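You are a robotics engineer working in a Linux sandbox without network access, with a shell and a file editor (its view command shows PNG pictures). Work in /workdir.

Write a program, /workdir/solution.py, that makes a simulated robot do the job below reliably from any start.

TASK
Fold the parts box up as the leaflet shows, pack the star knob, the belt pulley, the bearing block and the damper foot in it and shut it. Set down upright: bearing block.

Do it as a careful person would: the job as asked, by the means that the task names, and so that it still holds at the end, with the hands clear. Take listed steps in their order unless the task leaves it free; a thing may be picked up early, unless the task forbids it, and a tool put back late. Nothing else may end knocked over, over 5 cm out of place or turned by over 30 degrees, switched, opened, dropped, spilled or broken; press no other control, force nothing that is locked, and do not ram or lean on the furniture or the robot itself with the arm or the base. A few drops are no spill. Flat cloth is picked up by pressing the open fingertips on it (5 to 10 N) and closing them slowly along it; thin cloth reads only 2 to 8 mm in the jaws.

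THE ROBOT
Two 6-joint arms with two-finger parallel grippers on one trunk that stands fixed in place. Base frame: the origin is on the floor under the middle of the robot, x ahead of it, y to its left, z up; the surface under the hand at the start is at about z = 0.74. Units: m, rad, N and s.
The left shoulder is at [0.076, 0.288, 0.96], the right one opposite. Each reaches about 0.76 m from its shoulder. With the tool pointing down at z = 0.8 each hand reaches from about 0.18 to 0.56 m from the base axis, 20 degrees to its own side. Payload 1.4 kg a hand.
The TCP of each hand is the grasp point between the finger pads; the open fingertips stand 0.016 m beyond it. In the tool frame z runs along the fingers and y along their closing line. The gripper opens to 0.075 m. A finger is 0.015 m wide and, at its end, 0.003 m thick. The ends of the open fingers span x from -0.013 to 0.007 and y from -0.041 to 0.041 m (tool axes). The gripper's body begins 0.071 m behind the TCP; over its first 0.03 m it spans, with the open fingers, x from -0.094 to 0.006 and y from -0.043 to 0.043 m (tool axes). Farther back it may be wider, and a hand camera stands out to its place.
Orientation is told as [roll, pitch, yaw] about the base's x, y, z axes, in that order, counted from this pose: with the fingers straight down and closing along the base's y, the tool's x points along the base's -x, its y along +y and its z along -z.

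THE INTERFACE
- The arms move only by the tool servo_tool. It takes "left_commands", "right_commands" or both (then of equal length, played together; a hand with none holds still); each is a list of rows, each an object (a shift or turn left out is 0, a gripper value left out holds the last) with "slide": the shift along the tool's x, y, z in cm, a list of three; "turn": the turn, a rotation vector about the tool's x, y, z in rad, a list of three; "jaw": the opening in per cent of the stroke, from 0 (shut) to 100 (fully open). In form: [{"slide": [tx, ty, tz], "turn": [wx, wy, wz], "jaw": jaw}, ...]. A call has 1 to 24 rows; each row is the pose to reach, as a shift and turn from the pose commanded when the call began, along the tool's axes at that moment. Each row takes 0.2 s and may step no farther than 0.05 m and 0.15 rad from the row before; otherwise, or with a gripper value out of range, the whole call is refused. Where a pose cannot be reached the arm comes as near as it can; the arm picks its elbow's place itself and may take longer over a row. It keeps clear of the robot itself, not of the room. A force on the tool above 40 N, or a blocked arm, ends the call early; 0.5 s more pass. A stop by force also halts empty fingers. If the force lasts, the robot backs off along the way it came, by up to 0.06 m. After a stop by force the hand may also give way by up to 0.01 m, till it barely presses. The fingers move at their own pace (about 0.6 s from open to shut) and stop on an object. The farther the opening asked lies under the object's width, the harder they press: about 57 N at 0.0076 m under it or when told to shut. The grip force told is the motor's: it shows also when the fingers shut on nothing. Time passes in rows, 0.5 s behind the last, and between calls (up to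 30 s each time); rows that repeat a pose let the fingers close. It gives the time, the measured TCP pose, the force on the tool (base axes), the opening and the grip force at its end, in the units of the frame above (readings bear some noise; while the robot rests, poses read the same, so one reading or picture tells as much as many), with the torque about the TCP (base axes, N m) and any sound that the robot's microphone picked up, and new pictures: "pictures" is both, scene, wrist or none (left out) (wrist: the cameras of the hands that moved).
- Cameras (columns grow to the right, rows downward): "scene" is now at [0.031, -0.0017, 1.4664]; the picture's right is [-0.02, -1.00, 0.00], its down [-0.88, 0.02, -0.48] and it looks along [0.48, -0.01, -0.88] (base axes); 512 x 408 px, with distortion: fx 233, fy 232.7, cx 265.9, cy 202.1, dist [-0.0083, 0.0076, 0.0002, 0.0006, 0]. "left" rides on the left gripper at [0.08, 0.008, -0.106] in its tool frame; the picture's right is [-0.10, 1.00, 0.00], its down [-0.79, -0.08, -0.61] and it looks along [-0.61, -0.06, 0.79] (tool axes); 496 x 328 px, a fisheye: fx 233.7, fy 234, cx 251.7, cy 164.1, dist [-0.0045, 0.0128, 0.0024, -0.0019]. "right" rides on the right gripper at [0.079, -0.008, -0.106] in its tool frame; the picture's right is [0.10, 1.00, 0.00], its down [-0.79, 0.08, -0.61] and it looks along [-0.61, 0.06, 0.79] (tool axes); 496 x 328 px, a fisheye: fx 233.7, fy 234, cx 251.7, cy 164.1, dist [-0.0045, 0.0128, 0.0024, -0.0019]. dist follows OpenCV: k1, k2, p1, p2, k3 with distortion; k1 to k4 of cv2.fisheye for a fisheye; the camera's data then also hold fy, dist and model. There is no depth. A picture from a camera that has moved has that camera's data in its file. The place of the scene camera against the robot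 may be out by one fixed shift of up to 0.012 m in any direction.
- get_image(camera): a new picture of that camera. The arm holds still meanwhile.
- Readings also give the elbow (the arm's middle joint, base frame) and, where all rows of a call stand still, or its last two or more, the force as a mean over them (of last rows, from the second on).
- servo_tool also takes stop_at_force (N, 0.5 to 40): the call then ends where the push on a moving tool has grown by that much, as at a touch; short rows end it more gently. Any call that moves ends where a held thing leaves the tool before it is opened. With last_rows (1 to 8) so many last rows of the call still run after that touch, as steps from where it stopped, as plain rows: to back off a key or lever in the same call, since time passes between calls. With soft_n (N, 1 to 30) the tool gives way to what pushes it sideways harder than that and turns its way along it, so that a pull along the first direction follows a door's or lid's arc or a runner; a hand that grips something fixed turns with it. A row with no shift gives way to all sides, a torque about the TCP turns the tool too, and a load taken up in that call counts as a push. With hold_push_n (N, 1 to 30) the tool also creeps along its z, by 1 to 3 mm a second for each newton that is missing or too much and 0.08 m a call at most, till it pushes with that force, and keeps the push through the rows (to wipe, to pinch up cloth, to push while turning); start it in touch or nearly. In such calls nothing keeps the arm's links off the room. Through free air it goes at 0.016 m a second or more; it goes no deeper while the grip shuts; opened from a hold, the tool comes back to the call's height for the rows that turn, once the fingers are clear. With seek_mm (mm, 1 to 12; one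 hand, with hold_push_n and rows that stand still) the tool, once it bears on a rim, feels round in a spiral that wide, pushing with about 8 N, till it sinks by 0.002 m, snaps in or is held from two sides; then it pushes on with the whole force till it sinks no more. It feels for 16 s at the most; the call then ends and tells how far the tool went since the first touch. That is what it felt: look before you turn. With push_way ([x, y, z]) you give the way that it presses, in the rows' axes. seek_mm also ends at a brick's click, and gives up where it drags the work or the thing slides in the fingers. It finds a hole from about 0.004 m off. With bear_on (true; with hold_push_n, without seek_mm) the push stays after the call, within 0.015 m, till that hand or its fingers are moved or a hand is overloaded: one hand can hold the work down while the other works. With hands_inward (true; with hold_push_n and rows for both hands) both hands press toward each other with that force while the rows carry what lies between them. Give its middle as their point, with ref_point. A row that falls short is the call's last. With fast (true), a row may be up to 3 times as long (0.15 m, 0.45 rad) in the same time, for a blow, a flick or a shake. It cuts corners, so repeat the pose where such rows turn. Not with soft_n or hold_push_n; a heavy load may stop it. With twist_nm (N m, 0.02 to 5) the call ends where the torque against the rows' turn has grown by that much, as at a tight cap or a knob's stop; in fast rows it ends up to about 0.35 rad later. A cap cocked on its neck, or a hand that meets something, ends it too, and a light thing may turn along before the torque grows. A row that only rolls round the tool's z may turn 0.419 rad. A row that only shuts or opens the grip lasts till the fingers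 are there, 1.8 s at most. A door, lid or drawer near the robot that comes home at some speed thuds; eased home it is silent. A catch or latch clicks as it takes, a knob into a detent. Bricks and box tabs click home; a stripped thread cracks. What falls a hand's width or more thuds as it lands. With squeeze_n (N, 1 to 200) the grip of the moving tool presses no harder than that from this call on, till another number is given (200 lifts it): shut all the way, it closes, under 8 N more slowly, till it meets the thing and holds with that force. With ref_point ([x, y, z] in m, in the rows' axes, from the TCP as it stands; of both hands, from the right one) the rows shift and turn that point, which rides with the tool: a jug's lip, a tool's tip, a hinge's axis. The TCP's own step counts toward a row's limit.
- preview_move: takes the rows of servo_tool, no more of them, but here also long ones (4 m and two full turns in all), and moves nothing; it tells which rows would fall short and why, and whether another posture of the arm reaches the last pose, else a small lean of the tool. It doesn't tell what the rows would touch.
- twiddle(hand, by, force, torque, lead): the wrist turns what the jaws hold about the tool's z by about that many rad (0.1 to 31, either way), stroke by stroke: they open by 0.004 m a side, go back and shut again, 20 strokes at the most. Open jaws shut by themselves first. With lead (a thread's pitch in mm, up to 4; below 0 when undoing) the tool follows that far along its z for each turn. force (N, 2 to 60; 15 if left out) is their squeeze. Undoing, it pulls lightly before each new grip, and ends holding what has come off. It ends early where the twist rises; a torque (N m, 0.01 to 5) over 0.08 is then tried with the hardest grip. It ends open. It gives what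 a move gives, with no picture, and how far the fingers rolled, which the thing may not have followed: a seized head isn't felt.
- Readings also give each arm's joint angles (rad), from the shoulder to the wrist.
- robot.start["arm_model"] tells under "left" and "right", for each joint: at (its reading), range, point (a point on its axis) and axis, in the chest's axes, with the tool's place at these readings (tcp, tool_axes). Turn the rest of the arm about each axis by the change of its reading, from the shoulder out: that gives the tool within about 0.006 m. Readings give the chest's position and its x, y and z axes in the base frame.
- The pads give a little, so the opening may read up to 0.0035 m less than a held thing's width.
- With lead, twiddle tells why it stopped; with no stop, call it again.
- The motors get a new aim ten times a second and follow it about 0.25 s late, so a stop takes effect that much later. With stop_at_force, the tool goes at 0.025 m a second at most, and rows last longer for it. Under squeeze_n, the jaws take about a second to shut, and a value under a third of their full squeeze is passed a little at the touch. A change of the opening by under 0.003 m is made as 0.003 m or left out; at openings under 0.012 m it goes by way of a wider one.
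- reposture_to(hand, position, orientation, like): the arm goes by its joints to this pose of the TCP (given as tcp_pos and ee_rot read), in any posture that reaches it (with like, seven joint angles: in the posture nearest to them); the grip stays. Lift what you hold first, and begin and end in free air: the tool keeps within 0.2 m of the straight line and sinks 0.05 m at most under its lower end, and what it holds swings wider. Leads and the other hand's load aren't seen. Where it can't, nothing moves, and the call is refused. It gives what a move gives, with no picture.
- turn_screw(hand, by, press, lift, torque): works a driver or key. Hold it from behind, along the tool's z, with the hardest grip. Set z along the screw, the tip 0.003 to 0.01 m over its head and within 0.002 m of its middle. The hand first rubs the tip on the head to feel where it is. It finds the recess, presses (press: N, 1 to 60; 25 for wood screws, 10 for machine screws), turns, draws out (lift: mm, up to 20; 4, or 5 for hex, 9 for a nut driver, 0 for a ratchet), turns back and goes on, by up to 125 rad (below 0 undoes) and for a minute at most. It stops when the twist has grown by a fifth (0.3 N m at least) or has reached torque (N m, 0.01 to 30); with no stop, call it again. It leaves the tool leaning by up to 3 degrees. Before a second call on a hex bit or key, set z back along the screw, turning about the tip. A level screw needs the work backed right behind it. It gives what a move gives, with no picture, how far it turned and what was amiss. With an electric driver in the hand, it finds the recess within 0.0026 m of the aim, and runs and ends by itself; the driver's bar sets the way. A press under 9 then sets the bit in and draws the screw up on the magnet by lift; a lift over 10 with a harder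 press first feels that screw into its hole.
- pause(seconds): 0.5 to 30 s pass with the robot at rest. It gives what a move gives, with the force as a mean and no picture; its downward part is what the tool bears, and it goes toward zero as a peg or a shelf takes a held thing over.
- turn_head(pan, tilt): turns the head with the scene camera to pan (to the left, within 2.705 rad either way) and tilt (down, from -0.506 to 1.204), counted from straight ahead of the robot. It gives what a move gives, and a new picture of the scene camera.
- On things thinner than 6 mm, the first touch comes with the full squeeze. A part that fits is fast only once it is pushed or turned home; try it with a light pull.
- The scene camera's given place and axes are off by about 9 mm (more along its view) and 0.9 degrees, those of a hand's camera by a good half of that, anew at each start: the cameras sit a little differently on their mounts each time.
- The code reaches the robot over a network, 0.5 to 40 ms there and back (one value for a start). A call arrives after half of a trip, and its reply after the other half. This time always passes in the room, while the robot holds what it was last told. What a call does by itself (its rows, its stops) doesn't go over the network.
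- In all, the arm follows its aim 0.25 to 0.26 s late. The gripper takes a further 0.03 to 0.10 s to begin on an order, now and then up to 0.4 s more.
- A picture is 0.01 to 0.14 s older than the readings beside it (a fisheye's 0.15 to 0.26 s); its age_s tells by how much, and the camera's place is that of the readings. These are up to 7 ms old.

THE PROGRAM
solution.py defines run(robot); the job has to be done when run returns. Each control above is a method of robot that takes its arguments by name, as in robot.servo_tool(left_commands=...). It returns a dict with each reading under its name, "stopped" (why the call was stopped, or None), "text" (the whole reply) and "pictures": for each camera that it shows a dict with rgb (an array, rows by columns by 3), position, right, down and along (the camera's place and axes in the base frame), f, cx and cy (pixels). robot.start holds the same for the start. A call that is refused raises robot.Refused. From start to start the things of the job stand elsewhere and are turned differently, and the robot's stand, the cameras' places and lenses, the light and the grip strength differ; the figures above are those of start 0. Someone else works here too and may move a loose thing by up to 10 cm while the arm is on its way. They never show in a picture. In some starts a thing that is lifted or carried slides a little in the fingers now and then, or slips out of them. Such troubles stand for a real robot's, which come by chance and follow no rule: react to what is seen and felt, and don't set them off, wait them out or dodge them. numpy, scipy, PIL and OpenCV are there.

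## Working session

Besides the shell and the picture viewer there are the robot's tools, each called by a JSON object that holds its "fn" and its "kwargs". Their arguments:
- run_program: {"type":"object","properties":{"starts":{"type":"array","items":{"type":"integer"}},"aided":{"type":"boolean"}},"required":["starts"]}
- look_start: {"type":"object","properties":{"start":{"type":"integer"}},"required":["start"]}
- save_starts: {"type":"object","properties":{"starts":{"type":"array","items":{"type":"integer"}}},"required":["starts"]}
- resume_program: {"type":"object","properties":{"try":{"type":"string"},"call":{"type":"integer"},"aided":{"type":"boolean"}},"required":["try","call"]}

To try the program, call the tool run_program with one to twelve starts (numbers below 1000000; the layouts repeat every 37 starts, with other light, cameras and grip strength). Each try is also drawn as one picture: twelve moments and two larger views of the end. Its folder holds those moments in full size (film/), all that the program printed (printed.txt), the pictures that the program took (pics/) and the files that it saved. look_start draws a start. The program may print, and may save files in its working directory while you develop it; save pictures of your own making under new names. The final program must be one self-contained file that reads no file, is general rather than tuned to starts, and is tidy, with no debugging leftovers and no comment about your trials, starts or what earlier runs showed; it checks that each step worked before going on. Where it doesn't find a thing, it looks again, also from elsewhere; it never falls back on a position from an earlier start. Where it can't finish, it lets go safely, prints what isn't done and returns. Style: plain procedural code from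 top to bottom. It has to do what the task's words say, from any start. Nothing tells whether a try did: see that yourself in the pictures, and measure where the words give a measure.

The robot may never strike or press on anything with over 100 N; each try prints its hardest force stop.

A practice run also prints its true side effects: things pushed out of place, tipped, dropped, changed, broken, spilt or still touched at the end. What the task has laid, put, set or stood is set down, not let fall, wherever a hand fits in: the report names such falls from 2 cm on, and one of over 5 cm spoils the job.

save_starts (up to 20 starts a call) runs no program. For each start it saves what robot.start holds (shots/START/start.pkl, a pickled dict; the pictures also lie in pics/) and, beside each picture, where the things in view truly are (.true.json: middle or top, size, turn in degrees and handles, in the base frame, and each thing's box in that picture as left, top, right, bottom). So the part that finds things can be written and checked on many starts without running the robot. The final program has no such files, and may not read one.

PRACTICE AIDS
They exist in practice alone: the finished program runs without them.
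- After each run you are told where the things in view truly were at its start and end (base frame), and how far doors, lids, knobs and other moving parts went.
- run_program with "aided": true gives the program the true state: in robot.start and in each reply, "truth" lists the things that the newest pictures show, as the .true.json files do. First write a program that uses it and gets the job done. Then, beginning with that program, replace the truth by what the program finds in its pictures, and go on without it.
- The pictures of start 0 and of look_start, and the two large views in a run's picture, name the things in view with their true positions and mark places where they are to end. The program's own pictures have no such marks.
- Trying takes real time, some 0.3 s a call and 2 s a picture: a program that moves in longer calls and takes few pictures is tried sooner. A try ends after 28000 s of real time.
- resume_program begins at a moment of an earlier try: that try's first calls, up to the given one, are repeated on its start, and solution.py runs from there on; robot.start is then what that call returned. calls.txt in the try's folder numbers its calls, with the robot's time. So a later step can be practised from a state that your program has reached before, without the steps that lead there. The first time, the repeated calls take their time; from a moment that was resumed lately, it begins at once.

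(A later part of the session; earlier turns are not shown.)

```bash
cd /workdir; cat src/70_pack.py
```

```text
# ---------------------------------------------------------------- the parts
# A part's place is x, y and the direction of its long side. It is seen as the union of a few convex bodies.

def rings(*sizes):
    return np.array([(radius * cos(a), radius * sin(a), z) for radius, z in sizes for a in range(0, 360, 20)])


def prism(*profile):
    return np.array([(x * s, y, z) for x, z in profile for s in (1, -1) for y in (13, -13)], float)


BLOCK, KNOB = 'bearing block', 'star knob'
PARTS = {BLOCK: (28, [prism((25, 0), (25, 7)), prism((14.5, 7), (14.5, 20), (7, 28))]),
         'damper foot': (41, [rings((21, 0), (21, 5), (14.5, 24))]),
         'belt pulley': (44, [rings((22, 0), (22, 22))]),
         KNOB: (42, [])}
FOOT = TABLE + 3.5
SPOTS = np.array([(x, y, 0) for y in (27, -25) for x in (-41, 41)], float)


def tints(pic):
    """The picture's colours, counted from those of the table."""
    red, yellow, light = colours(cv2.GaussianBlur(pic['rgb'].astype(np.float32), (0, 0), 0.7))
    wood = (abs(red - 0.25) < 0.2) & (abs(yellow - 0.42) < 0.28) & (light > 3.6)
    return [c - (np.median(c[wood]) if wood.any() else usual) for c, usual in ((red, 0.2), (yellow, 0.33), (light, 4.9))]


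def find_knob(pic, cam, near):
    """Look for the knob's brass dot inside its even, grey head. Gives how plainly it shows (0 to 1) and the knob's place."""
    X, Y = np.meshgrid(np.arange(S['edge'] - 30, 720, 1.5), np.arange(-400, S['places'][-1][1] + 120, 1.5))
    uv = project(pic, cam, np.stack([X, Y, 0 * X + FOOT + 24], -1))
    red, yellow, light = [cv2.GaussianBlur(sample(c, uv), (0, 0), 1) for c in tints(pic)]

    def around(layer, radius):
        return np.array([np.roll(layer, (round(radius * cos(a) / 1.5), round(radius * sin(a) / 1.5)), (0, 1)) for a in range(0, 360, 30)])

    head, tint, shine = around(light, 11.5), around(yellow, 11.5), light + 0.6 * yellow
    dot = shine - around(shine, 10).max(0)
    unlike = abs(around(light, 29) - head.mean(0)) + 2 * abs(around(yellow, 29) - tint.mean(0))
    signs = [dot / 0.5, 2 - np.ptp(np.maximum(head, -1.4), axis=0) / 0.4, (0.07 - tint.max(0)) / 0.1, (around(red, 11.5).min(0) + 0.4) / 0.12,
             np.sort(unlike, 0)[3] / 0.3, (1.3 - abs(head.mean(0) + 1.3)) / 0.25]
    plain = np.min(signs, 0) * (uv[..., 1] < 0.72 * len(pic['rgb'])) * (1 if near is None else np.hypot(X - near[0], Y - near[1]) < 130)
    best = plain.argmax()
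    weights = np.maximum(shine - shine.flat[best] + dot.flat[best] / 2, 0) * (np.hypot(X - X.flat[best], Y - Y.flat[best]) < 8) + 1e-12
    return min(plain.flat[best], 1), vec(np.average(X, weights=weights), np.average(Y, weights=weights), 0)


def silhouette(name, pic, cam, place):
    image = np.zeros(pic['rgb'].shape[:2], np.uint8)
    for body in PARTS[name][1]:
        uv = project(pic, cam, body @ rz(place[2]).T + [*place[:2], FOOT])
        cv2.fillConvexPoly(image, cv2.convexHull(np.round(uv * 16).astype(np.int32)), 1, shift=4)
    return image


def centroid(image):
    m = cv2.moments(image)
    return vec(m['m10'], m['m01']) / max(m['m00'], 1)


def fit_part(name, pic, cam, blob, place):
    """Shift the part until its silhouette is centred on a blob. Gives their overlap (0 to 1) and the place."""
    for _ in range(3):
        uv = project(pic, cam, vec(*place[:2], FOOT + 12) + np.eye(3)[[2, 0, 1]] * [1, 1, 0])
        step = np.linalg.lstsq((uv[1:] - uv[0]).T, centroid(blob) - centroid(silhouette(name, pic, cam, place)), rcond=None)[0]
        place = place + [*np.clip(step, -25, 25), 0]
    own = silhouette(name, pic, cam, place)
    return (own & blob).sum() / (own | blob).sum(), place


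def find_part(name, pic, cam, near=None):
    """The blob of the part's colour that is most like it (within 0.13 m of near): their overlap and the part's place."""
    if name == KNOB:
        return find_knob(pic, cam, near)
    red, yellow, light = tints(pic)
    mask = {BLOCK: (red < -0.42) & (yellow > -0.25), 'damper foot': (red > 0.3) & (yellow < 0.06),
            'belt pulley': (red > 0.1) & (yellow > 0.1) & (red + yellow + 0.45 * np.minimum(light, 0) > 0.22)}[name]
    mask = cv2.morphologyEx(mask.astype(np.uint8), cv2.MORPH_OPEN, disc(3))
    labels = np.zeros(mask.shape, np.float32)
    for i, contour in enumerate(cv2.findContours(mask, cv2.RETR_EXTERNAL, cv2.CHAIN_APPROX_NONE)[0]):
        cv2.drawContours(labels, [contour], 0, i + 1, cv2.FILLED)
    top = sample(labels, project(pic, cam, np.stack([MAP_X, MAP_Y, 0 * MAP_X + FOOT + 14], -1)), cv2.INTER_NEAREST).astype(int)
    best = 0, None
    for i in np.nonzero(abs(np.bincount(top.ravel()) * CELL ** 2 - 2700) < 2200)[0]:
        xy, blob = vec(MAP_X[top == i].mean(), MAP_Y[top == i].mean()), (labels == i).astype(np.uint8)
        if S['edge'] - 30 < xy[0] < 720 and xy[1] < S['places'][-1][1] + 90 and (near is None or norm(xy - near[:2]) < 130):
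            fit = max((fit_part(name, pic, cam, blob, vec(*xy, yaw)) for yaw in range(0, 180 if name == BLOCK else 1, 15)), key=lambda f: f[0])
            if name == BLOCK:
                fit = max((fit_part(name, pic, cam, blob, fit[1] + [0, 0, more]) for more in range(-9, 10, 3)), key=lambda f: f[0])
            best = max(best, fit, key=lambda f: f[0])
    return best


def hand_picture(hand):
    """A picture of the hand's camera, and that camera's place in the base frame."""
    settle(hand)
    view, = snap(hand)
    position, R = expected_camera(view, S['cal'][hand], (0, 0, 0))
    return view['pic'], (position + UP * TABLE, R)


def peek(hand, p):
    """The same from a given pose, with the other hand out of the way."""
    if norm(aim(OTHER[hand])[0] - parked(OTHER[hand])[0]) > 30:
        park(OTHER[hand])
    pass_lid(hand, p, 110)
    return hand_picture(hand)


def survey_parts():
    """Find the loose parts: with the head camera, and those hidden from it with a hand's."""
    def note(pic, cam):
        for name in PARTS:
            if name not in S['parts']:
                overlap, place = find_part(name, pic, cam)
                if overlap > (0.55 if name == KNOB else 0.45):
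                    S['parts'][name] = place
                    S['tray'].append(place)
        return len(S['parts']) == len(PARTS)

    last, S['parts'] = S['parts'], {name: S['parts'][name] for name in S['packed']}
    park(*SIDE)
    for pan, tilt in (S['gaze'], (-0.25, 1.1)):
        pic = call('turn_head', pan=pan, tilt=tilt)['pictures']['scene']
        position, R = camera_of(pic)
        if note(pic, (position + S['gaze shift'], R)):
            return
    loose = [p for name, p in {**last, **S['parts']}.items() if name not in S['packed']]
    points = [np.mean(loose, 0) - [30, 0, 0]] * bool(loose) + [S['places'][-1]] + [vec(x, S['taken'] - 70) for x in (260, 400, 540)]
    for point in points:
        choices = [(hand, holding(point, yaw, by, 150, 75)) for by in (0, -12, 15) for yaw in range(0, 360, 30) for hand in SIDE]
        if note(*peek(*max(choices, key=lambda c: min(room(c[0], [c[1]]), 0.4)))):
            return


# ---------------------------------------------------------------- packing
# The hand leans about its closing line only, and (nearly) as much when it sets a part down as when it took it.

SHELL = np.vstack([grid(np.linspace(-94, 6, 8), np.linspace(-45, 45, 7), [-71]), grid(np.linspace(-94, 6, 6), [-55, 55], [-85, -110, -140]),
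                   grid([-94, 6], np.linspace(-45, 45, 5), [-90, -115, -140]), grid([30, 65, 102], [-22, 0, 22], [-95, -115, -135])])
LEANS = (12, 20, 0, 28, 36, -12, -20, -28)
CARRY = 59


def holding(xy, yaw, lean_by, up=0, opening=None):
    """The pose with the finger ends round a part that stands at xy."""
    R = rz(yaw) @ ry(-lean_by) @ DOWN
    return vec(*xy[:2], FOOT + 13.5 + up) - R @ vec(-1, 0, 11), R, opening, NO_LOAD


def from_panels(points, names):
    """How far points of the base frame are from these panels of the box."""
    (c, B), placed, apart = here(), frames(S['folds']), []
    for name in names:
        (R, t), outline = placed[name], np.array(PANELS[name][3])
        a = (points - c) @ (B @ R) - t @ R
        apart.append(norm(a - np.clip(a, [*outline.min(0), 0], [*outline.max(0), 3])))
    return np.min(apart, 0)


def clearance(p, others):
    """How far a hand stays from the box, from parts standing at the other places and from the things beside the tray."""
    fingers = finger_points(p[2])[::5]
    points, spare = p[0] + np.vstack([fingers, SHELL]) @ p[1].T, np.r_[np.zeros(len(fingers)), np.full(len(SHELL), 12)]
    on_tray = 70 - norm(points[:, None, :2] - np.array(S['tray'])[:, :2]).min(1)
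    least = np.max([points[:, 2] - TABLE - 65, on_map(S['clear'], points[None])[0], on_tray * 9], 0)
    least = np.minimum(least, from_panels(points, set(PANELS) - {'floor'}))
    for other in others:
        least = np.minimum(least, np.hypot(np.maximum(norm(points[:, :2] - other[:2]) - 23, 0), np.maximum(points[:, 2] - FOOT - 26, 0)))
    return (least - spare).min()


def pass_lid(hand, goal, over=0):
    """Travel between tray and box; by way of a place beside the box where the raised lid stands in the direct way."""
    def leeway(way):
        points = np.array([p + np.vstack([finger_points(56)[::9], SHELL, rings((25, 22))]) @ R.T for p, R, _, _ in way])
        return min(from_panels(np.linspace(points[:-1], points[1:], 4), carried_by('back')).min(), 200 * room(hand, way), 22)

    start, (c, B) = aim(hand), here()
    ways = [way_between(hand, start, goal, over)]
    if leeway(ways[0]) < 22:
        for x, y in ((150, 30), (185, 20), (150, -15), (220, 60)):
            for _, R, _, _ in ways[0][1:7:2]:
                via = vec(*(c + B @ vec(x, y, 0))[:2], ways[0][6][0][2]), R, goal[2]
                ways.append(way_between(hand, start, via, over) + way_between(hand, via, goal, over))
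    go(hand, *max(ways, key=lambda way: leeway(way) - len(way) / 2), step=40)


def best_turns(xy, yaws, opening, others):
    """For each hand and lean, which of the yaws {yaw: liking} leaves most room for the arm and round the hand: {(hand, lean): (worth, yaw)}."""
    best = {}
    for lean_by in LEANS:
        for yaw, liking in yaws.items():
            low, high = [holding(xy, yaw, lean_by, up, opening) for up in (2, CARRY + 10)]
            rooms = {hand: room(hand, [low, high]) for hand in SIDE}
            if max(rooms.values()) > 0:
                free = clearance(low, others)
                for hand in SIDE:
                    worth = min(100 * rooms[hand], 5 * free, 35)
                    if worth > 0:
                        worth = (worth + 0.1 * min(100 * rooms[hand], 60) + 0.2 * min(free, 15)) * liking * (1 - abs(lean_by - 12) / 220)
                    best[hand, lean_by] = max(best.get((hand, lean_by), (-99, 0)), (worth, yaw))
    return best


def spot_places():
    c, B = here()
    return c + SPOTS @ B.T


def in_box(place):
    c, B = here()
    return (abs(B.T @ (place - c))[:2] < [72, 57]).all()


def plan_packing(waiting):
    """Give each waiting part a free spot. Gives for each: worth, spot, hand, yaw and lean at the part, yaw and lean at the spot."""
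    spots, every = spot_places(), dict.fromkeys(range(0, 360, 15), 1)
    free = [i for i in range(4) if i not in S['packed'].values()]
    puts = {i: best_turns(spots[i], every, 54, spots[list(S['packed'].values())]) for i in free}
    plans = {}
    for name in waiting:
        place, others = S['parts'][name], [p for other, p in S['parts'].items() if other != name]
        square = {place[2] + yaw + off: 0.6 if off else 1 for yaw in (0, 90, 180, 270) for off in (0, -9, 9)}
        takes = best_turns(place, square if name == BLOCK else every, PARTS[name][0] + 20, others)
        for i in free:
            blocked = 100 * any(norm(p[:2] - spots[i][:2]) < 44 for p in others)
            choices = [(-999, i, 'right', (0, 0), (0, 0))]
            for (hand, lean_by), (taking, yaw) in takes.items():
                for (same_hand, new_lean), (putting, new_yaw) in puts[i].items():
                    if same_hand == hand and abs(new_lean - lean_by) <= 12:
                        worth, doubts = min(taking, putting), S['tried'].count((name, hand, lean_by)) + (SIDE[hand] * place[1] < -130)
                        worth *= 0.7 ** doubts * (1 if new_lean == lean_by else 0.35) if worth > 0 else 1
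                        choices.append((worth - blocked, i, hand, (yaw, lean_by), (new_yaw, new_lean)))
            plans[name, i] = max(choices)
    order = max(permutations(free, len(waiting)), key=lambda order: sorted(plans[pair][0] for pair in zip(waiting, order)))
    return {name: plans[name, i] for name, i in zip(waiting, order)}


def take_part(name, waiting, plan):
    """Hover over a part until it is seen where the hand aims, then grip it. Gives the plan that was followed."""
    width = PARTS[name][0]
    for _ in range(5):
        plan = plan or plan_packing(waiting)[name]
        worth, _, hand, (yaw, lean_by), _ = plan
        old = S['parts'][name]
        if worth < -4:
            raise Trouble('the %s cannot be reached' % name)
        overlap, place = find_part(name, *peek(hand, holding(old, yaw, lean_by, CARRY + 10, width + 20)), old)
        if overlap < 0.4:
            raise Trouble('the %s was not seen' % name)
        S['parts'][name], turned = place, wrap(2 * (place[2] - old[2])) / 2
        if norm(place[:2] - old[:2]) < 7 and abs(turned) < (10 if worth > 20 else 5) and overlap > 0.7:
            break
        plan = None
    else:
        raise Trouble('the %s was not seen clearly' % name)
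    go(hand, *[holding(place, yaw + turned, lean_by, up) for up in (40, 23)], step=15)
    overlap, seen = find_part(name, *hand_picture(hand), place)
    if overlap > 0.5 and norm(seen[:2] - place[:2]) > 11:
        raise Trouble('the %s has moved' % name)
    S['tried'].append((name, hand, lean_by))
    go(hand, *[holding(place, yaw + turned, lean_by, up, width + wider) for up, wider in ((6, 20), (6, 12), (6, 12), (0, 12))], stop_at_force=16)
    jaws(25, **{hand: 0})
    if abs(gap(hand) - width) > 7:
        raise Trouble('the %s is not between the fingers' % name)
    return plan


def pack_part(name, waiting, plan):
    """Carry a part over its spot, see whether the box is still there, and set the part down."""
    _, i, hand, (_, old_lean), (yaw, lean_by) = take_part(name, waiting, plan)
    held, tipped = gap(hand), abs(lean_by - old_lean)
    S['carrying'] = True
    try:
        go(hand, shifted((*aim(hand), None), (0, 0, CARRY)), step=15)
        for _ in range(3):
            goal = spot_places()[i]
            pass_lid(hand, holding(goal, yaw, lean_by, CARRY + tipped / 3))
            settle(hand)
            place = glance([hand], 0.3, [0], FAR_ROUND)
            if place is None or norm((place - S['places'][-1]) * [1, 1, 1.5]) < 6:
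                break
            S['places'].append(place)
        go(hand, holding(goal, yaw, lean_by, 10), step=12, stop_at_force=18)
        settle(hand)
        go(hand, holding(goal, yaw, lean_by, tipped / 4 - 1.5), STAY, step=4)
    finally:
        S['carrying'] = False
    if gap(hand) < held - 12:
        raise Trouble('the %s has slipped from the fingers' % name)
    jaws(25, **{hand: min(gap(hand) + 10, 56)})
    go(hand, holding(goal, yaw, lean_by, CARRY + 10), step=15)
    jaws(**{hand: 75})
    overlap, place = find_part(name, *hand_picture(hand), goal)
    if overlap < 0.3 or not in_box(place):
        raise Trouble('the %s is not seen in the box' % name)
    S['parts'][name], S['packed'][name] = goal * [1, 1, 0], i


def pack():
    S.update(parts={}, packed={}, tray=[], tried=[])
    survey_parts()
    for _ in range(10):
        waiting = [name for name in S['parts'] if name not in S['packed']]
        if len(S['packed']) == len(PARTS):
            return
        try:
            if not waiting:
                raise Trouble('a part was not found')
            plans = plan_packing(waiting)
            name = min(waiting, key=lambda name: (plans[name][0] <= 0, abs(plans[name][0])))
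            pack_part(name, waiting, plans[name])
        except Trouble as trouble:
            print('packing: %s' % trouble)
            let_go()
            look()
            survey_parts()
    raise Trouble('not all parts are packed')
```

```bash
cd /workdir; cat src/10_motion.py; cat src/85_run.py
```

```text
import re
from itertools import permutations

import numpy as np
import cv2
from numpy.lib.stride_tricks import sliding_window_view
from scipy.ndimage import gaussian_filter1d, maximum_filter1d
from scipy.optimize import least_squares
from scipy.spatial.transform import Rotation as Rot

SIDE = {'left': 1, 'right': -1}
OTHER = {'left': 'right', 'right': 'left'}
SHOULDER = {'left': np.array([60.0, 300, 960]), 'right': np.array([60.0, -300, 960])}
TABLE = 740.0
DOWN = np.diag([-1.0, 1.0, -1.0])
LIMITS = np.array([[-2.583, 3.019], [-1.535, 2.059], [0.035, 3.054], [-1.535, 1.535], [0.035, 3.106], [-2.059, 2.059]])
STIFFNESS = np.array([270.0, 330, 280, 20, 22, 10])
FRICTION = np.radians([0.05, 0.2, 0.12, 0.25, 0.29, 0.29])
NO_LOAD = np.zeros(6)
STAY = (None, None, None, None)
S = {}


class Trouble(Exception):
    """A step could not be brought about."""


class Halted(Trouble):
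    """The robot ended a move early."""


# ---------------------------------------------------------------- geometry

def vec(*a):
    return np.array(a, float)


def norm(v):
    return np.linalg.norm(v, axis=-1)


def unit(v):
    return np.asarray(v, float) / norm(v)[..., None]


def grid(*axes):
    return np.stack(np.meshgrid(*axes), -1).reshape(-1, len(axes))


def sin(a):
    return np.sin(np.radians(a))


def cos(a):
    return np.cos(np.radians(a))


def wrap(a):
    return (a + 180) % 360 - 180


def rx(a):
    return np.array([[1, 0, 0], [0, cos(a), -sin(a)], [0, sin(a), cos(a)]])


def ry(a):
    return np.array([[cos(a), 0, sin(a)], [0, 1, 0], [-sin(a), 0, cos(a)]])


def rz(a):
    return np.array([[cos(a), -sin(a), 0], [sin(a), cos(a), 0], [0, 0, 1]])


def turn(v):
    return cv2.Rodrigues(np.asarray(v, float))[0]


def turn_of(R):
    return Rot.from_matrix(R).as_rotvec()


# ---------------------------------------------------------------- arms

def pose_for(hand, q):
    """Tool pose for joint angles (rad)."""
    s, d = SIDE[hand], np.degrees(q)
    base, pitch = rz(-s * d[0]), d[1] + d[2] + d[3]
    wrist = vec(20, 0, 0) + ry(d[1]) @ vec(0, 0, 264) + ry(d[1] + d[2]) @ vec(-60, 0, 245) + ry(pitch) @ vec(0, 0, 74)
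    R = base @ ry(pitch) @ rx(s * (90 - d[4])) @ rz(-s * d[5])
    return SHOULDER[hand] + base @ wrist + R @ vec(44, 0, 166.3), R


def joints_for(hand, p, R):
    """Joint angles for a tool pose, and their least distance from a limit (below 0: out of reach)."""
    s = SIDE[hand]
    w = p - R @ vec(44, 0, 166.3) - SHOULDER[hand]
    az = np.arctan2(w[1], w[0])
    L = rz(-np.degrees(az)) @ R
    z = L[:, 2]
    ph = np.arctan2(z[0], z[2]) % (2 * np.pi)
    a, b = np.hypot(w[0], w[1]) - 20 - 74 * np.sin(ph), w[2] - 74 * np.cos(ph)
    l1, l2, d = 264, np.hypot(245, 60), np.hypot(a, b)
    e = np.arccos(np.clip((d * d - l1 * l1 - l2 * l2) / (2 * l1 * l2), -1, 1))
    q2 = np.arctan2(a, b) - np.arctan2(l2 * np.sin(e), l1 + l2 * np.cos(e))
    q3 = e + np.arctan2(60, 245)
    x0 = vec(np.cos(ph), 0, -np.sin(ph))
    q = vec(-s * az, q2, q3, ph - q2 - q3, np.arccos(np.clip(-s * z[1], -1, 1)), s * np.arctan2(L[:, 1] @ x0, L[:, 0] @ x0))
    return q, min((q - LIMITS[:, 0]).min(), (LIMITS[:, 1] - q).min(), (l1 + l2 - d) / 170)


def true_pose(hand, q, cal):
    """Where the tool really is when the motors read q; cal holds joint offsets and a shift of the arm's foot."""
    p, R = pose_for(hand, q + np.radians(cal[:6]))
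    return p + cal[6:9], R


def motor_joints(hand, p, R):
    """What the motors have to read so that the tool really is at p, R, and the least distance from a limit."""
    cal = S['cal'][hand]
    q, room = joints_for(hand, p - cal[6:9], R)
    q = q - np.radians(cal[:6])
    return q, min((q - LIMITS[:, 0]).min(), (LIMITS[:, 1] - q).min(), room + 0.05)


def give(hand, q, load):
    """How far the soft joints yield when the tool exerts a load (force in N, torque about the TCP in N mm)."""
    if not load.any():
        return np.zeros(6)
    p, R = pose_for(hand, q)
    moved = [pose_for(hand, q + step) for step in np.eye(6) * 1e-4]
    return vec(*[np.r_[a - p, (A @ R.T)[[2, 0, 1], [1, 2, 0]]] @ load for a, A in moved]) * 10 / STIFFNESS


def call(name, **args):
    try:
        reply = getattr(S['robot'], name)(**args)
    except S['robot'].Refused as refusal:
        raise Halted('a move was refused: %s' % refusal)
    if 'left_tcp_pos' in reply:
        S['read'] = reply
    S['reply'] = reply
    S['heard'] += str(reply.get('heard') or '')
    return reply


def read_pose(hand):
    r = S['read']
    return vec(*r[hand + '_tcp_pos']) * 1000, Rot.from_euler('xyz', r[hand + '_ee_rot']).as_matrix() @ DOWN


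def read_joints(hand):
    return joints_for(hand, *read_pose(hand))[0]


def where(hand):
    return true_pose(hand, read_joints(hand), S['cal'][hand])


def aim(hand):
    return true_pose(hand, S['aim'][hand], S['cal'][hand])


def gap(hand):
    return S['read'][hand + '_finger_gap'] * 1000


def force(hand):
    return vec(*S['read'][hand + '_wrist_force'])


def rest_at(hand, q):
    S['aim'][hand], S['sent'][hand], S['load'][hand], S['trim'][hand] = q, pose_for(hand, q), np.zeros(6), np.zeros(6)


def begin(robot):
    S.clear()
    S.update(robot=robot, reply=robot.start, read=robot.start, views=[], places=[], folds={}, measured={}, fast=set(), heard='')
    S.update({key: {} for key in ('aim', 'sent', 'load', 'trim', 'lag', 'jaw', 'cal', 'tips')})
    for hand in SIDE:
        rest_at(hand, read_joints(hand))
        S['jaw'][hand], S['cal'][hand], S['tips'][hand], S['lag'][hand] = gap(hand), np.zeros(15), [], np.zeros(6)
    for hand in SIDE:
        anchor(hand)


def anchor(hand):
    """In free air: command the hand's aim outright, so that later shifts count from a known pose."""
    q = S['aim'][hand]
    p, R = pose_for(hand, q)
    call('reposture_to', hand=hand, position=(p / 1000).tolist(), orientation=Rot.from_matrix(R @ DOWN).as_euler('xyz').tolist())
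    rest_at(hand, q)


def command(hand, p, R, opening, load):
    """The pose to send so that the tool, in spite of friction and softness, is at p, R and exerts the load."""
    q = motor_joints(hand, p, R)[0]
    S['lag'][hand] = np.clip(S['lag'][hand] + q - S['aim'][hand], -FRICTION, FRICTION)
    S['aim'][hand], S['jaw'][hand], S['load'][hand] = q, opening, load
    return (*pose_for(hand, q + give(hand, q, load) + S['lag'][hand] + S['trim'][hand]), opening)


def move(left=None, right=None, step=30, **options):
    """Play lists of poses (position, rotation, opening, load; None: unchanged); pose i of both lists is reached together."""
    ways = {h: w for h, w in (('left', left), ('right', right)) if w}
    rows = {h: [] for h in ways}
    last = {h: (*aim(h), S['jaw'][h], S['load'][h]) for h in ways}
    for i in range(max(len(w) for w in ways.values())):
        goal = {h: [old if new is None else new for new, old in zip(w[min(i, len(w) - 1)], last[h])] for h, w in ways.items()}
        n = 1
        for h in ways:
            (p0, R0, _, f0), (p1, R1, _, f1) = last[h], goal[h]
            far, angle, load = norm(p1 - p0), norm(turn_of(R0.T @ R1)), norm(f1[:3] - f0[:3])
            n = max(n, int(np.ceil(max(far / step, (far + 5 * load) / 42, (angle + 0.015 * load) / 0.125) - 1e-3)))
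        for h in ways:
            (p0, R0, j0, f0), (p1, R1, j1, f1) = last[h], goal[h]
            w = turn_of(R0.T @ R1)
            rows[h] += [(p0 + (p1 - p0) * t, R0 @ turn(w * t), j0 + (j1 - j0) * t, f0 + (f1 - f0) * t) for t in np.arange(1, n + 1) / n]
        last = goal
    for first in range(0, len(next(iter(rows.values()))), 24):
        args = dict(options)
        for h in ways:
            p0, R0 = S['sent'][h]
            part = [command(h, *row) for row in rows[h][first:first + 24]]
            args[h + '_commands'] = [{'slide': (R0.T @ (p - p0) / 10).tolist(), 'turn': turn_of(R0.T @ R).tolist(),
                                      'jaw': float(np.clip(j / 0.75, 0, 100))} for p, R, j in part]
            S['sent'][h] = part[-1][:2]
        reply = call('servo_tool', **args)
        if reply['stopped'] or 'hand out of reach' in reply['text']:
            rest = {h: [(*aim(h), S['jaw'][h], S['load'][h])] for h in SIDE}
            for h in SIDE:
                if reply['stopped'] or h + ' hand out of reach' in reply['text']:
                    rest_at(h, read_joints(h))
            S['adrift'] = True
            let_slip = re.search(r'row (\d+).*left the tool', reply['stopped'] or '')
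            if S.get('carrying') or not let_slip:
                raise Halted(reply['stopped'] or 'a pose was out of reach')
            return move(**{**rest, **{h: rows[h][first + int(let_slip[1]) - 1:] or rows[h][-1:] for h in ways}}, step=step, **options)


def go(hand, *way, **options):
    move(**{hand: list(way)}, **options)


def settle(*hands, **options):
    """In free air: take out what the joints still lack of their aim."""
    for hand in hands:
        S['trim'][hand] = np.clip(S['trim'][hand] + S['aim'][hand] - read_joints(hand), -0.015, 0.015)
    move(**{hand: [STAY] for hand in hands}, **options)


# ---------------------------------------------------------------- the job

LOCKED = {'front': 89.5, 'rim': 90, 'inner': 90, 'left front ear': 90, 'right front ear': 90}
LID_FOLDS = ['back', 'left wing', 'right wing', 'flap']


def let_go():
    """Open whichever hand holds something, draw both back and up, and start afresh from where they then are."""
    for _ in range(3):
        for hand in SIDE:
            rest_at(hand, read_joints(hand))
        try:
            jaws(**{hand: min(gap(hand) + 18, 75) if S['read'][hand + '_grasp_force'] > 3 and gap(hand) > 1 else gap(hand) for hand in SIDE})
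            backs = {hand: backed((*aim(hand), None), 20) for hand in SIDE if aim(hand)[0][2] < TABLE + 200}
            if backs:
                move(**{hand: [p, (p[0] + unit(UP - p[1][:, 2]) * 55, None, None, None)] for hand, p in backs.items()}, step=15)
            break
        except Halted:
            continue
    for hand in SIDE:
        anchor(hand)


def bring_about(what, action, doubtful, done, will_do=None, tries=3):
    """Do a step and look at the folds that it moves; do it again while it has not worked."""
    for attempt in range(tries):
        if done():
            return
        try:
            action(attempt)
        except Trouble as trouble:
            print('%s: %s' % (what, trouble))
            let_go()
        if S['heard'].count('click') >= 2 and not S['fast']:
            S['folds'].update(LOCKED)
            S['fast'] = set(LOCKED)
        look(*[name for name in doubtful if name not in S['fast']])
    if not (will_do or done)():
        raise Trouble(what + ' did not come about')


def fold_sides():
    S['sights'] = ['creases']
    look()
    for s in (1, -1):
        name = HAND[s] + ' side'
        bring_about(name + "'s crease", lambda attempt: crease_side(s, attempt), [name], lambda: fold(name) > 8, tries=4)
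    S['sights'] = ['sides']
    for s in (-1, 1):
        name, ear = HAND[s] + ' side', HAND[s] + ' front ear'
        bring_about(name, lambda attempt: fold_side(s, attempt), [name, ear], lambda: fold(name) > 75, lambda: fold(name) > 70)
        S['folds'][HAND[s] + ' back ear'] = fold(ear)


def fold_front():
    def rolled():
        return fold('front') > 78 and fold('rim') + fold('inner') > 150

    S['sights'] = ['front']
    for s in (1, -1):
        side, name = HAND[s] + ' side', HAND[s] + ' front ear'
        bring_about(name, lambda attempt: fold_front_ear(s, attempt), [side, name], lambda: fold(name) > 74, lambda: fold(name) > 65)
    bring_about('front crease', crease_front, ['right side', 'left side', 'front'], lambda: fold('front') > 14)
    bring_about('front wall', roll_front, ['rim'], rolled)
    bring_about('tabs', seat_front, ['rim'], lambda: bool(S['fast']), rolled)


def fold_back():
    S['sights'] = ['body']
    for s in (-1, 1):
        name = HAND[s] + ' back ear'
        bring_about(name, lambda attempt: fold_back_ear(s, attempt), [name], lambda: fold(name) > 74, lambda: fold(name) > 65)
    bring_about('lid creases', fold_lid, LID_FOLDS, lambda: fold('back') + fold('lid') > 28 and min(map(fold, LID_FOLDS[1:])) > 40, tries=2)


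def shut_box():
    def shut():
        return fold('back') + fold('lid') > 172 and min(map(fold, LID_FOLDS[1:])) > 65

    look()
    bring_about('shut lid', shut_lid, LID_FOLDS, shut)


def run(robot):
    steps = [('finding the blank', locate_blank), ('placing the blank', place_blank), ('the side walls', fold_sides), ('the front wall', fold_front),
             ('back wall and lid', fold_back), ('packing', pack), ('shutting', shut_box)]
    begin(robot)
    try:
        while steps:
            steps[0][1]()
            steps.pop(0)
        print('The box is folded, packed and shut.')
    except Trouble as trouble:
        print('Stopped, as %s. Not done: %s.' % (trouble, ', '.join(name for name, _ in steps)))
    try:
        if steps:
            let_go()
        park(*SIDE)
    except Trouble as trouble:
        print('The hands could not be drawn back: %s' % trouble)
```

```bash
cd /workdir; cat src/60_fold.py
```

```text
# ---------------------------------------------------------------- folding the walls
# Card keeps about 0.6 of a bend that is held for some seconds, so each crease is bent well beyond its final angle.

TILTS = (0, 8, 16, 24, 31)


def fold(name):
    return S['folds'].get(name, 0)


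def floor_hold(hand, x, y, R=None):
    """Poses for shut fingertips that hold the box down by its floor."""
    if R is None:
        R = easiest(hand, [rx(t) @ ry(-26 * SIDE[hand]) @ rz(90) for t in TILTS], lambda R: [pose((x, y, z), R) for z in (3, 75)])
    return lambda z=3, push=(0, 0, 0): pose((x, y, z), R, corner(R), 0, push)


def edge_finger(s, R):
    """Poses for the inner fingertip at a side's edge: on an arc about a hinge, pushing toward the hinge and along the arc."""
    def arc(a, radius, inward=0, along=0, hinge=86.5, up=0):
        point = (s * (hinge + radius * cos(a) + 1.5 * sin(a)), 0, 1.5 + radius * sin(a) - 1.5 * cos(a) + up)
        return pose(point, R, corner(R, -15 * s), 30, (-s * (inward * cos(a) + along * sin(a)), 0, along * cos(a) - inward * sin(a)))
    return arc


def crease_side(s, attempt):
    """Pin a side wall to the table and lift the blank by its opposite edge, so that the wall stays a little raised.

    A flat edge is taken along by friction, the hand turning with it; a raised one lets the finger under.
    """
    hand, other, pin = HAND[-s], HAND[s], floor_hold(HAND[s], 101 * s, 0)
    flat = fold(hand + ' side') < 8
    radius, push = (216, 9 + 2 * attempt) if flat else (205, 0.5)

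    def finger(tilt, a):
        return edge_finger(-s, rz(8 * s) @ rx(tilt) @ ry(-s * (15 - 0.85 * a if flat else 35)) @ rz(90))

    tilt = easiest(hand, (6, 14, 22), lambda t: [finger(t, a)(a, 216, hinge=-86.5) for a in (0, 38)])
    arc = finger(tilt, 0)
    travel(70, **{other: pin(15), hand: arc(0, 52, up=12)})
    settle(hand)
    go(other, pin(), pin(push=(0, 0, -20)), step=10)
    go(hand, *([arc(0, 49), arc(0, 49, 0, -2), arc(0, 42, 4, -2), arc(0, 42, push, -2)] if flat else [arc(0, 51, up=3), arc(0, 38, up=3)]), step=5)
    move(**{other: [pin(push=(-0.4 * s * push, 0, -22))], hand: [arc(0, radius, push, -7 * flat, -86.5, 3 - 3 * flat)]})
    go(hand, *[finger(tilt, a)(a, radius, push, 1, -86.5) for a in (1, 10, 20, 29, 38)], step=20)
    call('pause', seconds=4)
    go(hand, *[finger(tilt, a)(a, radius, push * a / 30, 0, -86.5) for a in (30, 20, 12)], finger(tilt, 10)(10, 232, hinge=-86.5, up=25), step=15)
    go(other, pin(), pin(15), pin(60), step=10)
    S['folds'][other + ' side'] = 18


def fold_side(s, attempt):
    """Get a finger under a side wall's edge and bend the wall far in."""
    hand, other, name = HAND[s], HAND[-s], HAND[s] + ' side'
    straighten(flat_place())
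    hold = floor_hold(other, 45 if s < 0 else -36, 0)
    tilt = easiest(hand, TILTS, lambda t: [pose((x * s, 0, z), rx(t) @ ry(by * s) @ rz(90), (0, -15 * s, 16))
                                           for x, z, by in ((120, 70, 35), (55, 20, 44))])
    arc = edge_finger(s, rx(tilt) @ ry(35 * s) @ rz(90))

    def over(a, push):
        return against(name, {name: a}, (s * 120.5, 0), rx(tilt) @ ry((35 + max(a - 85, 0) / 7) * s) @ rz(90), 30, -s, push)

    travel(85, **{other: hold(10), hand: arc(0, 52, up=12)})
    go(other, hold(), hold(push=(0, 0, -22)), step=10)
    go(hand, arc(0, 50, up=3), arc(0, 38, 2, up=3), arc(15, 38, 3, 2), arc(30, 36, 2, 3), step=6)
    go(hand, *[arc(a, 34, 0, 4.5) for a in range(45, 80, 10)], *[over(a, 5.5) for a in range(85, 136, 10)], over(147, 10), over(156, 11.5), STAY, step=8)
    if norm(where(hand)[0] - aim(hand)[0]) < 9:
        go(hand, over(156, 11.5 - np.clip(1.6 * (norm(force(hand)) - 19), 0, 6)))
    call('pause', seconds=6)
    go(hand, *[over(a, 0) for a in range(145, 80, -15)], arc(0, 34, up=70), step=12)
    go(other, hold(), hold(70))
    S['folds'].update({name: 86, hand + ' front ear': -15, hand + ' back ear': -15})


def sweep_ear(hand, name, at_angle):
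    """Bend an ear far in with the shut fingertips; at_angle(angle, push, off) gives their pose."""
    first, top = fold(name) - 14, 152
    travel(100, **{hand: at_angle(first, 0, 10)})
    go(hand, *[at_angle(a, 1, 0) for a in np.linspace(first, top, int((top - first) / 8) + 2)], step=10)
    call('pause', seconds=6)
    go(hand, *[at_angle(a, 0, 0) for a in np.linspace(top, 72, 9)], shifted(at_angle(72, 0, 2), (0, 0, 65)), step=15)
    S['folds'][name] = 84


def fold_front_ear(s, attempt):
    """The ear is started with the fingertips alone, low down; else the side leans in and the ear catches on the front wall."""
    hand, other, name = HAND[s], HAND[-s], HAND[s] + ' front ear'
    straighten(flat_place())
    hold = floor_hold(other, -28 * s, 25)

    def touch(a, R, push=0, off=0):
        late = np.clip((a - 50) / 40, 0, 1)
        return against(name, {**S['folds'], name: a}, (s * (96 + 20 * late), -116.2 + 10 * late), sided(s, R), 0, 0, push, off)

    def starting(*tilts):
        return lambda a, *args: touch(a, rx(np.interp(a, (0, 44), tilts)) @ ry(32) @ rz(np.interp(a, (0, 44), (76, 48))), *args)

    def sweeping(back, yaw):
        return lambda a, *args: touch(a, rx(14 - back + max(a, 0) / 7.5) @ ry(31 - max(a, 0) / 11.5) @ rz(128 + yaw + max(a, 0) / 2.9), *args)

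    start = easiest(hand, [starting(*c) for c in ((-4, 6), (-8, 3), (-12, 0))], lambda at: [at(a) for a in (-25, 0, 20, 44)])
    sweep = easiest(hand, [sweeping(*c) for c in ((0, 0), (6, 0), (6, 15), (12, 10), (-4, -10))[attempt:]], lambda at: [at(a) for a in (10, 50, 90, 150)])
    ready = (start if fold(name) < 25 else sweep)(fold(name) - 14, 0, 10)
    travel(85, **{other: hold(10), hand: shifted(ready, (0, 0, 75))})
    go(other, hold(), hold(push=(0, 0, -15)), step=10)
    if fold(name) < 25:
        go(hand, ready)
        go(hand, *[start(a, 1) for a in np.linspace(fold(name) - 8, 44, 9)], *[STAY] * 6, start(25), start(8, 0, 8), step=10)
        S['folds'][name] = 24
    sweep_ear(hand, name, sweep)
    go(other, hold(), hold(70))


def take_wall(hand, y, tilt):
    """Grip the side wall on the hand's own side from above. Gives a function for the grip's pose."""
    s = -SIDE[hand]
    R = easiest(hand, [rx(tilt + more) @ rz(90) for more in (0, 6)], lambda R: [pose((86 * s, y, z), R) for z in (10, 60)])

    def grip(opening=0):
        return pose((86 * s, y, 25), R, (0, 0, 0), opening)

    travel(90, **{hand: shifted(grip(26), (0, 0, 50))})
    settle(hand)
    go(hand, grip(26), step=15)
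    jaws(**{hand: 0})
    if not 0.5 < gap(hand) < 8:
        raise Trouble('the side wall is not between the fingers')
    return grip


def leave_wall(hand, grip):
    jaws(**{hand: 26})
    go(hand, shifted(grip(26), (0, 0, 55)))


def slide_box(hand, grip, goal):
    """Bring the box, held by a wall, to another place."""
    S['places'].append(goal)
    go(hand, shifted(grip(), (0, 0, 1)), grip(), step=15)


def straighten(goal):
    """If the box has slid off its work place, take it by the left wall and bring it back."""
    off = S['places'][-1] - goal
    if fold('left side') > 70 and (norm(off[:2]) > 16 or abs(wrap(off[2])) > 7):
        travel(right=aside('right'))
        grip = take_wall('left', 0, 5)
        slide_box('left', grip, goal)
        leave_wall('left', grip)
        look()


def nudge_right_side():
    """Push the right side wall fully upright, so that its ear lies below the rim."""
    def at_angle(R, a, off=0):
        return against('right side', {'right side': a}, (121, -30), R, 0, 0, 0, off)

    R = easiest('right', [rx(t) @ ry(32) @ rz(90) for t in TILTS], lambda R: [shifted(at_angle(R, 75, 8), (0, 0, z)) for z in (0, 50)])
    travel(85, right=at_angle(R, 75, 8))
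    go('right', at_angle(R, 88), at_angle(R, 97), STAY, at_angle(R, 75, 8), shifted(at_angle(R, 75, 8), (15, 0, 50)), step=6)


def crease_front(attempt):
    """Tip the box forward, so that the table bends the front wall up and a finger can get under it."""
    travel(right=aside('right'))
    grip = take_wall('left', -38, -15)
    slide_box('left', grip, work_place('front'))
    if fold('front') < 15:
        top = 50 + 4 * attempt
        go('left', *[pitched(grip(), a, 3) for a in np.linspace(0, top, 5)], step=10)
        call('pause', seconds=3)
        go('left', *[pitched(grip(), a, 1) for a in np.linspace(top, 0, 6)], step=15)
        S['folds']['front'] = 22
    nudge_right_side()
    leave_wall('left', grip)


def roll_front(attempt):
    """Raise the front wall, roll the inner wall over the ears and squeeze the two together."""
    straighten(work_place('front'))
    hold = floor_hold('left', -38, 32, lean(-158, 25, 43))
    x, out = easiest('right', ((35, 28), (39, 31)), lambda c: [pose((c[0], -68, z), ry(c[1]) @ rz(180)) for z in (5, 50)])
    leaning, upright = ry(out) @ lean(-90, 8, 180), ry(out) @ rz(180)

    def under(front, rim, inner, along, push=2):
        opening = np.clip(front * 0.6, 14, 46) if rim < 10 else 46 - rim / 18
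        return against('inner', {'front': front, 'rim': rim, 'inner': inner}, (x, -121.5 - along), leaning, opening, -1, push)

    def astride(opening, z, push=0):
        return pose((x, -74, z), upright, corner(upright, opening / 2), opening, (0, 0, -push))

    travel(100, left=hold(10), right=pose((x, -174, 17), leaning, (0, -7, 16), 14))
    go('left', hold(), hold(push=(0, 0, -20)), step=10)
    go('right', pose((x, -71 - 90 * cos(fold('front')), 12), leaning, (0, -7, 16), 14), step=8)
    go('right', *[under(*key) for key in ((45, 6, 5, 27), (70, 8, 7, 30), (88, 8, 7, 33), (90, 15, 12, 33, 4), (90, 35, 13, 33, 4),
                                          (90, 55, 14, 31, 4), (90, 75, 15, 28, 5))], step=6)
    S['folds'].update(front=90, rim=80, inner=100)
    go('right', astride(37, 40, 7), astride(35, 31, 7), astride(33, 22, 6), astride(31, 12, 5), astride(30, 3.5, 4), STAY, step=5, squeeze_n=200)
    go('right', astride(20, 3.5, 2), astride(10, 3.5, 2), step=3)
    jaws(200, right=6)
    press = rim_press('left', -62, 33)
    go('left', hold(), shifted(hold(54), (-26, 0, 0)), shifted(press(62), (-25, 45, 0)), press(56))
    settle('left')
    go('left', press(49), press(47, 10), press(46, 22), step=10)
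    for opening in (10.5, 13, 6) * 3:
        if S['heard'].count('click') < 2:
            jaws(200, right=opening)
    wide = 24 if 'click' in S['heard'] else 50
    move(right=[(*astride(10, 5)[:2], wide, NO_LOAD)] + [STAY] * 3, left=[press(46, 28)])
    move(right=[backed(astride(10, 5), 90, wide)], left=[press(46, 36)])
    call('pause', seconds=4)
    go('left', press(47), shifted(press(80), (-30, 0, 20)))


def rim_press(hand, x, out):
    """Poses for shut fingertips that bear on the front wall's rim."""
    R = easiest(hand, [rx(t) @ ry(-SIDE[hand] * (out + t / 2)) @ rz(90) for t in (0, 5, 10, 15, 20)], lambda R: [pose((x, -68, z), R) for z in (45, 80)])
    return lambda z, push=0: pose((x, -65.5, z), R, jaw=0, push=(0, 0, -push))


def press_rim(hand, press):
    """Press the rim until the inner wall's tabs click into the floor."""
    settle(hand)
    go(hand, press(49), press(47, 10), press(46, 20), press(46, 28), STAY, STAY, step=10)
    call('pause', seconds=2)
    go(hand, press(47), press(80), step=10)
    S['folds'].update(front=90, rim=90, inner=90)


def seat_front(attempt):
    press = rim_press('left', (-30, 10, -50)[attempt % 3], 10)
    travel(80, right=aside('right'), left=press(56))
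    press_rim('left', press)


def fold_back_ear(s, attempt):
    hand, other, name = HAND[s], HAND[-s], HAND[s] + ' back ear'
    turns = [rx(t) @ turn(np.radians([25, 28, 0] if s > 0 else [3, -15, 0])) @ rz(78) for t in TILTS]
    travel(**{hand: aside(hand)})
    grip = take_wall(other, -30, 10) if s > 0 else take_wall(other, -15, 30)
    slide_box(other, grip, work_place('lid'))
    R = easiest(hand, turns, lambda R: [pose((x * s, y, z), R) for x, y in ((108, 105), (70, 110)) for z in (20, 80)])
    sweep_ear(hand, name, lambda a, push, off: against(name, {**S['folds'], name: a}, (108 * s, 106.2), R, 0, 0, push, off))
    travel(**{hand: aside(hand)})
    leave_wall(other, grip)


# ---------------------------------------------------------------- folding the lid

def wing_grip(s, folds, opening=0):
    heading = 70 if s > 0 else np.interp(S['places'][-1][1], (100, 225), (66, 47))
    return pinch(HAND[s] + ' wing', folds, (105 * s, 200), -90 - s * heading, s, opening)


def flap_grip(folds, opening=0):
    return pinch('flap', folds, (-44, 276), -56, -1, opening)


UPRIGHT = {'back': 72, 'lid': 18}


def raise_lid():
    """The left hand tips the box a little; the right one forks the right wing, raises back wall and lid, and grips the wing."""
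    travel(right=aside('right'))
    grip = take_wall('left', -30, 10)
    slide_box('left', grip, work_place('lid'))
    start, end = turn(np.radians([32, 46, 0])) @ rz(60), here()[1].T @ wing_grip(1, UPRIGHT)[1] @ DOWN

    def fork(tip, angle, off=0):
        late = (angle / 90) ** 2
        R = rx(-tip) @ blend(start, end, late)
        return pitched(against('right wing', {'back': 0.8 * angle, 'lid': 0.2 * angle}, (96 - 8 * late, 182 + 15 * late), R, 60 - 40 * late, -1, min(angle / 10, 1.5), off), tip)

    go('left', pitched(grip(), 18), step=15)
    travel(120, right=shifted(fork(18, 0, 6), (45, 0, 0)))
    go('right', fork(18, 0, 6), step=15)
    steps = ((18, 0), (18, 8), (9, 20), (0, 34), (0, 45), (0, 60), (0, 70), (0, 80), (0, 90))
    S['folds'].update(UPRIGHT)
    move(left=[pitched(grip(), tip) for tip, _ in steps], right=[fork(*key) for key in steps], step=15)
    if (where('left')[0] - aim('left')[0])[2] > 6:
        raise Trouble('the side wall has slid in the fingers')
    go('right', wing_grip(1, S['folds'], 14))
    jaws(right=0)
    if not 1 < gap('right') < 8:
        raise Trouble('the right wing is not between the fingers')
    steps = np.linspace(S['places'][-1], work_place('wings'), 4)[1:]
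    for place in steps:
        S['places'].append(place)
        move(left=[grip()], right=[wing_grip(1, S['folds'])], step=15)
    leave_wall('left', grip)
    go('left', shifted(grip(), (-70, -15, 75), 34))


def swing_wing(s):
    hand, name, top = HAND[s], HAND[s] + ' wing', 112
    go(hand, *[wing_grip(s, {**UPRIGHT, name: a}) for a in np.linspace(0, top, 10)], STAY, step=15)
    call('pause', seconds=5)
    go(hand, *[wing_grip(s, {**UPRIGHT, name: a}) for a in np.linspace(top, 62, 5)], step=15)
    S['folds'][name] = 62


def swing_flap(t):
    """The left hand's pose at the share t of the flap's swing; it keeps the lid taut, as the flap's crease would buckle it."""
    B, slope = here()[1], 86 - 35 * t
    p, R, _, _ = flap_grip({'back': 72 - 23 * t, 'lid': 18 - 16 * t, 'flap': 114 * t})
    return p, R, 0, np.r_[B @ vec(0, cos(slope), sin(slope)) * 1.5 * t, B[:, 0] * 600 * t]


def take_edge(hand, grip, what):
    """Come at a panel from its free edge and grip it."""
    travel(backed(grip, 45)[0][2] - TABLE, **{hand: backed(grip, 45, 34)})
    settle(hand)
    go(hand, backed(grip, 0, 34), step=15)
    jaws(50, **{hand: 0})
    if not 0.5 < gap(hand) < 8:
        raise Trouble(what + ' is not between the fingers')


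def fold_lid(attempt):
    """Raise the lid and crease its wings and its flap."""
    raise_lid()
    take_edge('left', wing_grip(-1, S['folds']), 'the left wing')
    swing_wing(-1)
    swing_wing(1)
    jaws(left=22)
    go('left', backed(wing_grip(-1, S['folds'], 22), 45))
    take_edge('left', flap_grip(UPRIGHT), 'the flap')
    jaws(right=22)
    go('right', backed(wing_grip(1, S['folds'], 22), 45))
    hold = floor_hold('right', 32, -30, rx(22) @ ry(24) @ rz(90))
    travel(120, right=hold(15))
    go('right', hold(), hold(push=(0, 0, -14)), step=10)
    S['folds'].update(back=49, lid=2)
    go('left', *[swing_flap(t) for t in np.linspace(0, 1, 10)], STAY, step=15)
    call('pause', seconds=5)
    S['folds'].update(back=46, lid=5, flap=66)
    go('left', flap_grip({**S['folds'], 'flap': 92}), flap_grip(S['folds']), step=15)
    jaws(left=30)
    move(left=[backed(flap_grip(S['folds'], 30), 50)], right=[hold(), hold(70)])


def work_place(stage):
    """Where the box is to stand: as far right as the things there allow, and far enough from the table's edge."""
    least, over_edge, beside = {'flat': (402, 100, 160), 'front': (432, 112, 122), 'lid': (365, 74, 132),
                                'wings': (360, 47, 120), 'shut': (385, 80, 104)}[stage]
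    y = max(S['taken'] + beside, 70)
    least += np.interp(y, (130, 230), (18, 0)) * (stage in ('flat', 'front'))
    return vec(max(least, S['edge'] + over_edge), y, -90 + (min(8 + y / 16, 17) if stage == 'wings' else 0))
```

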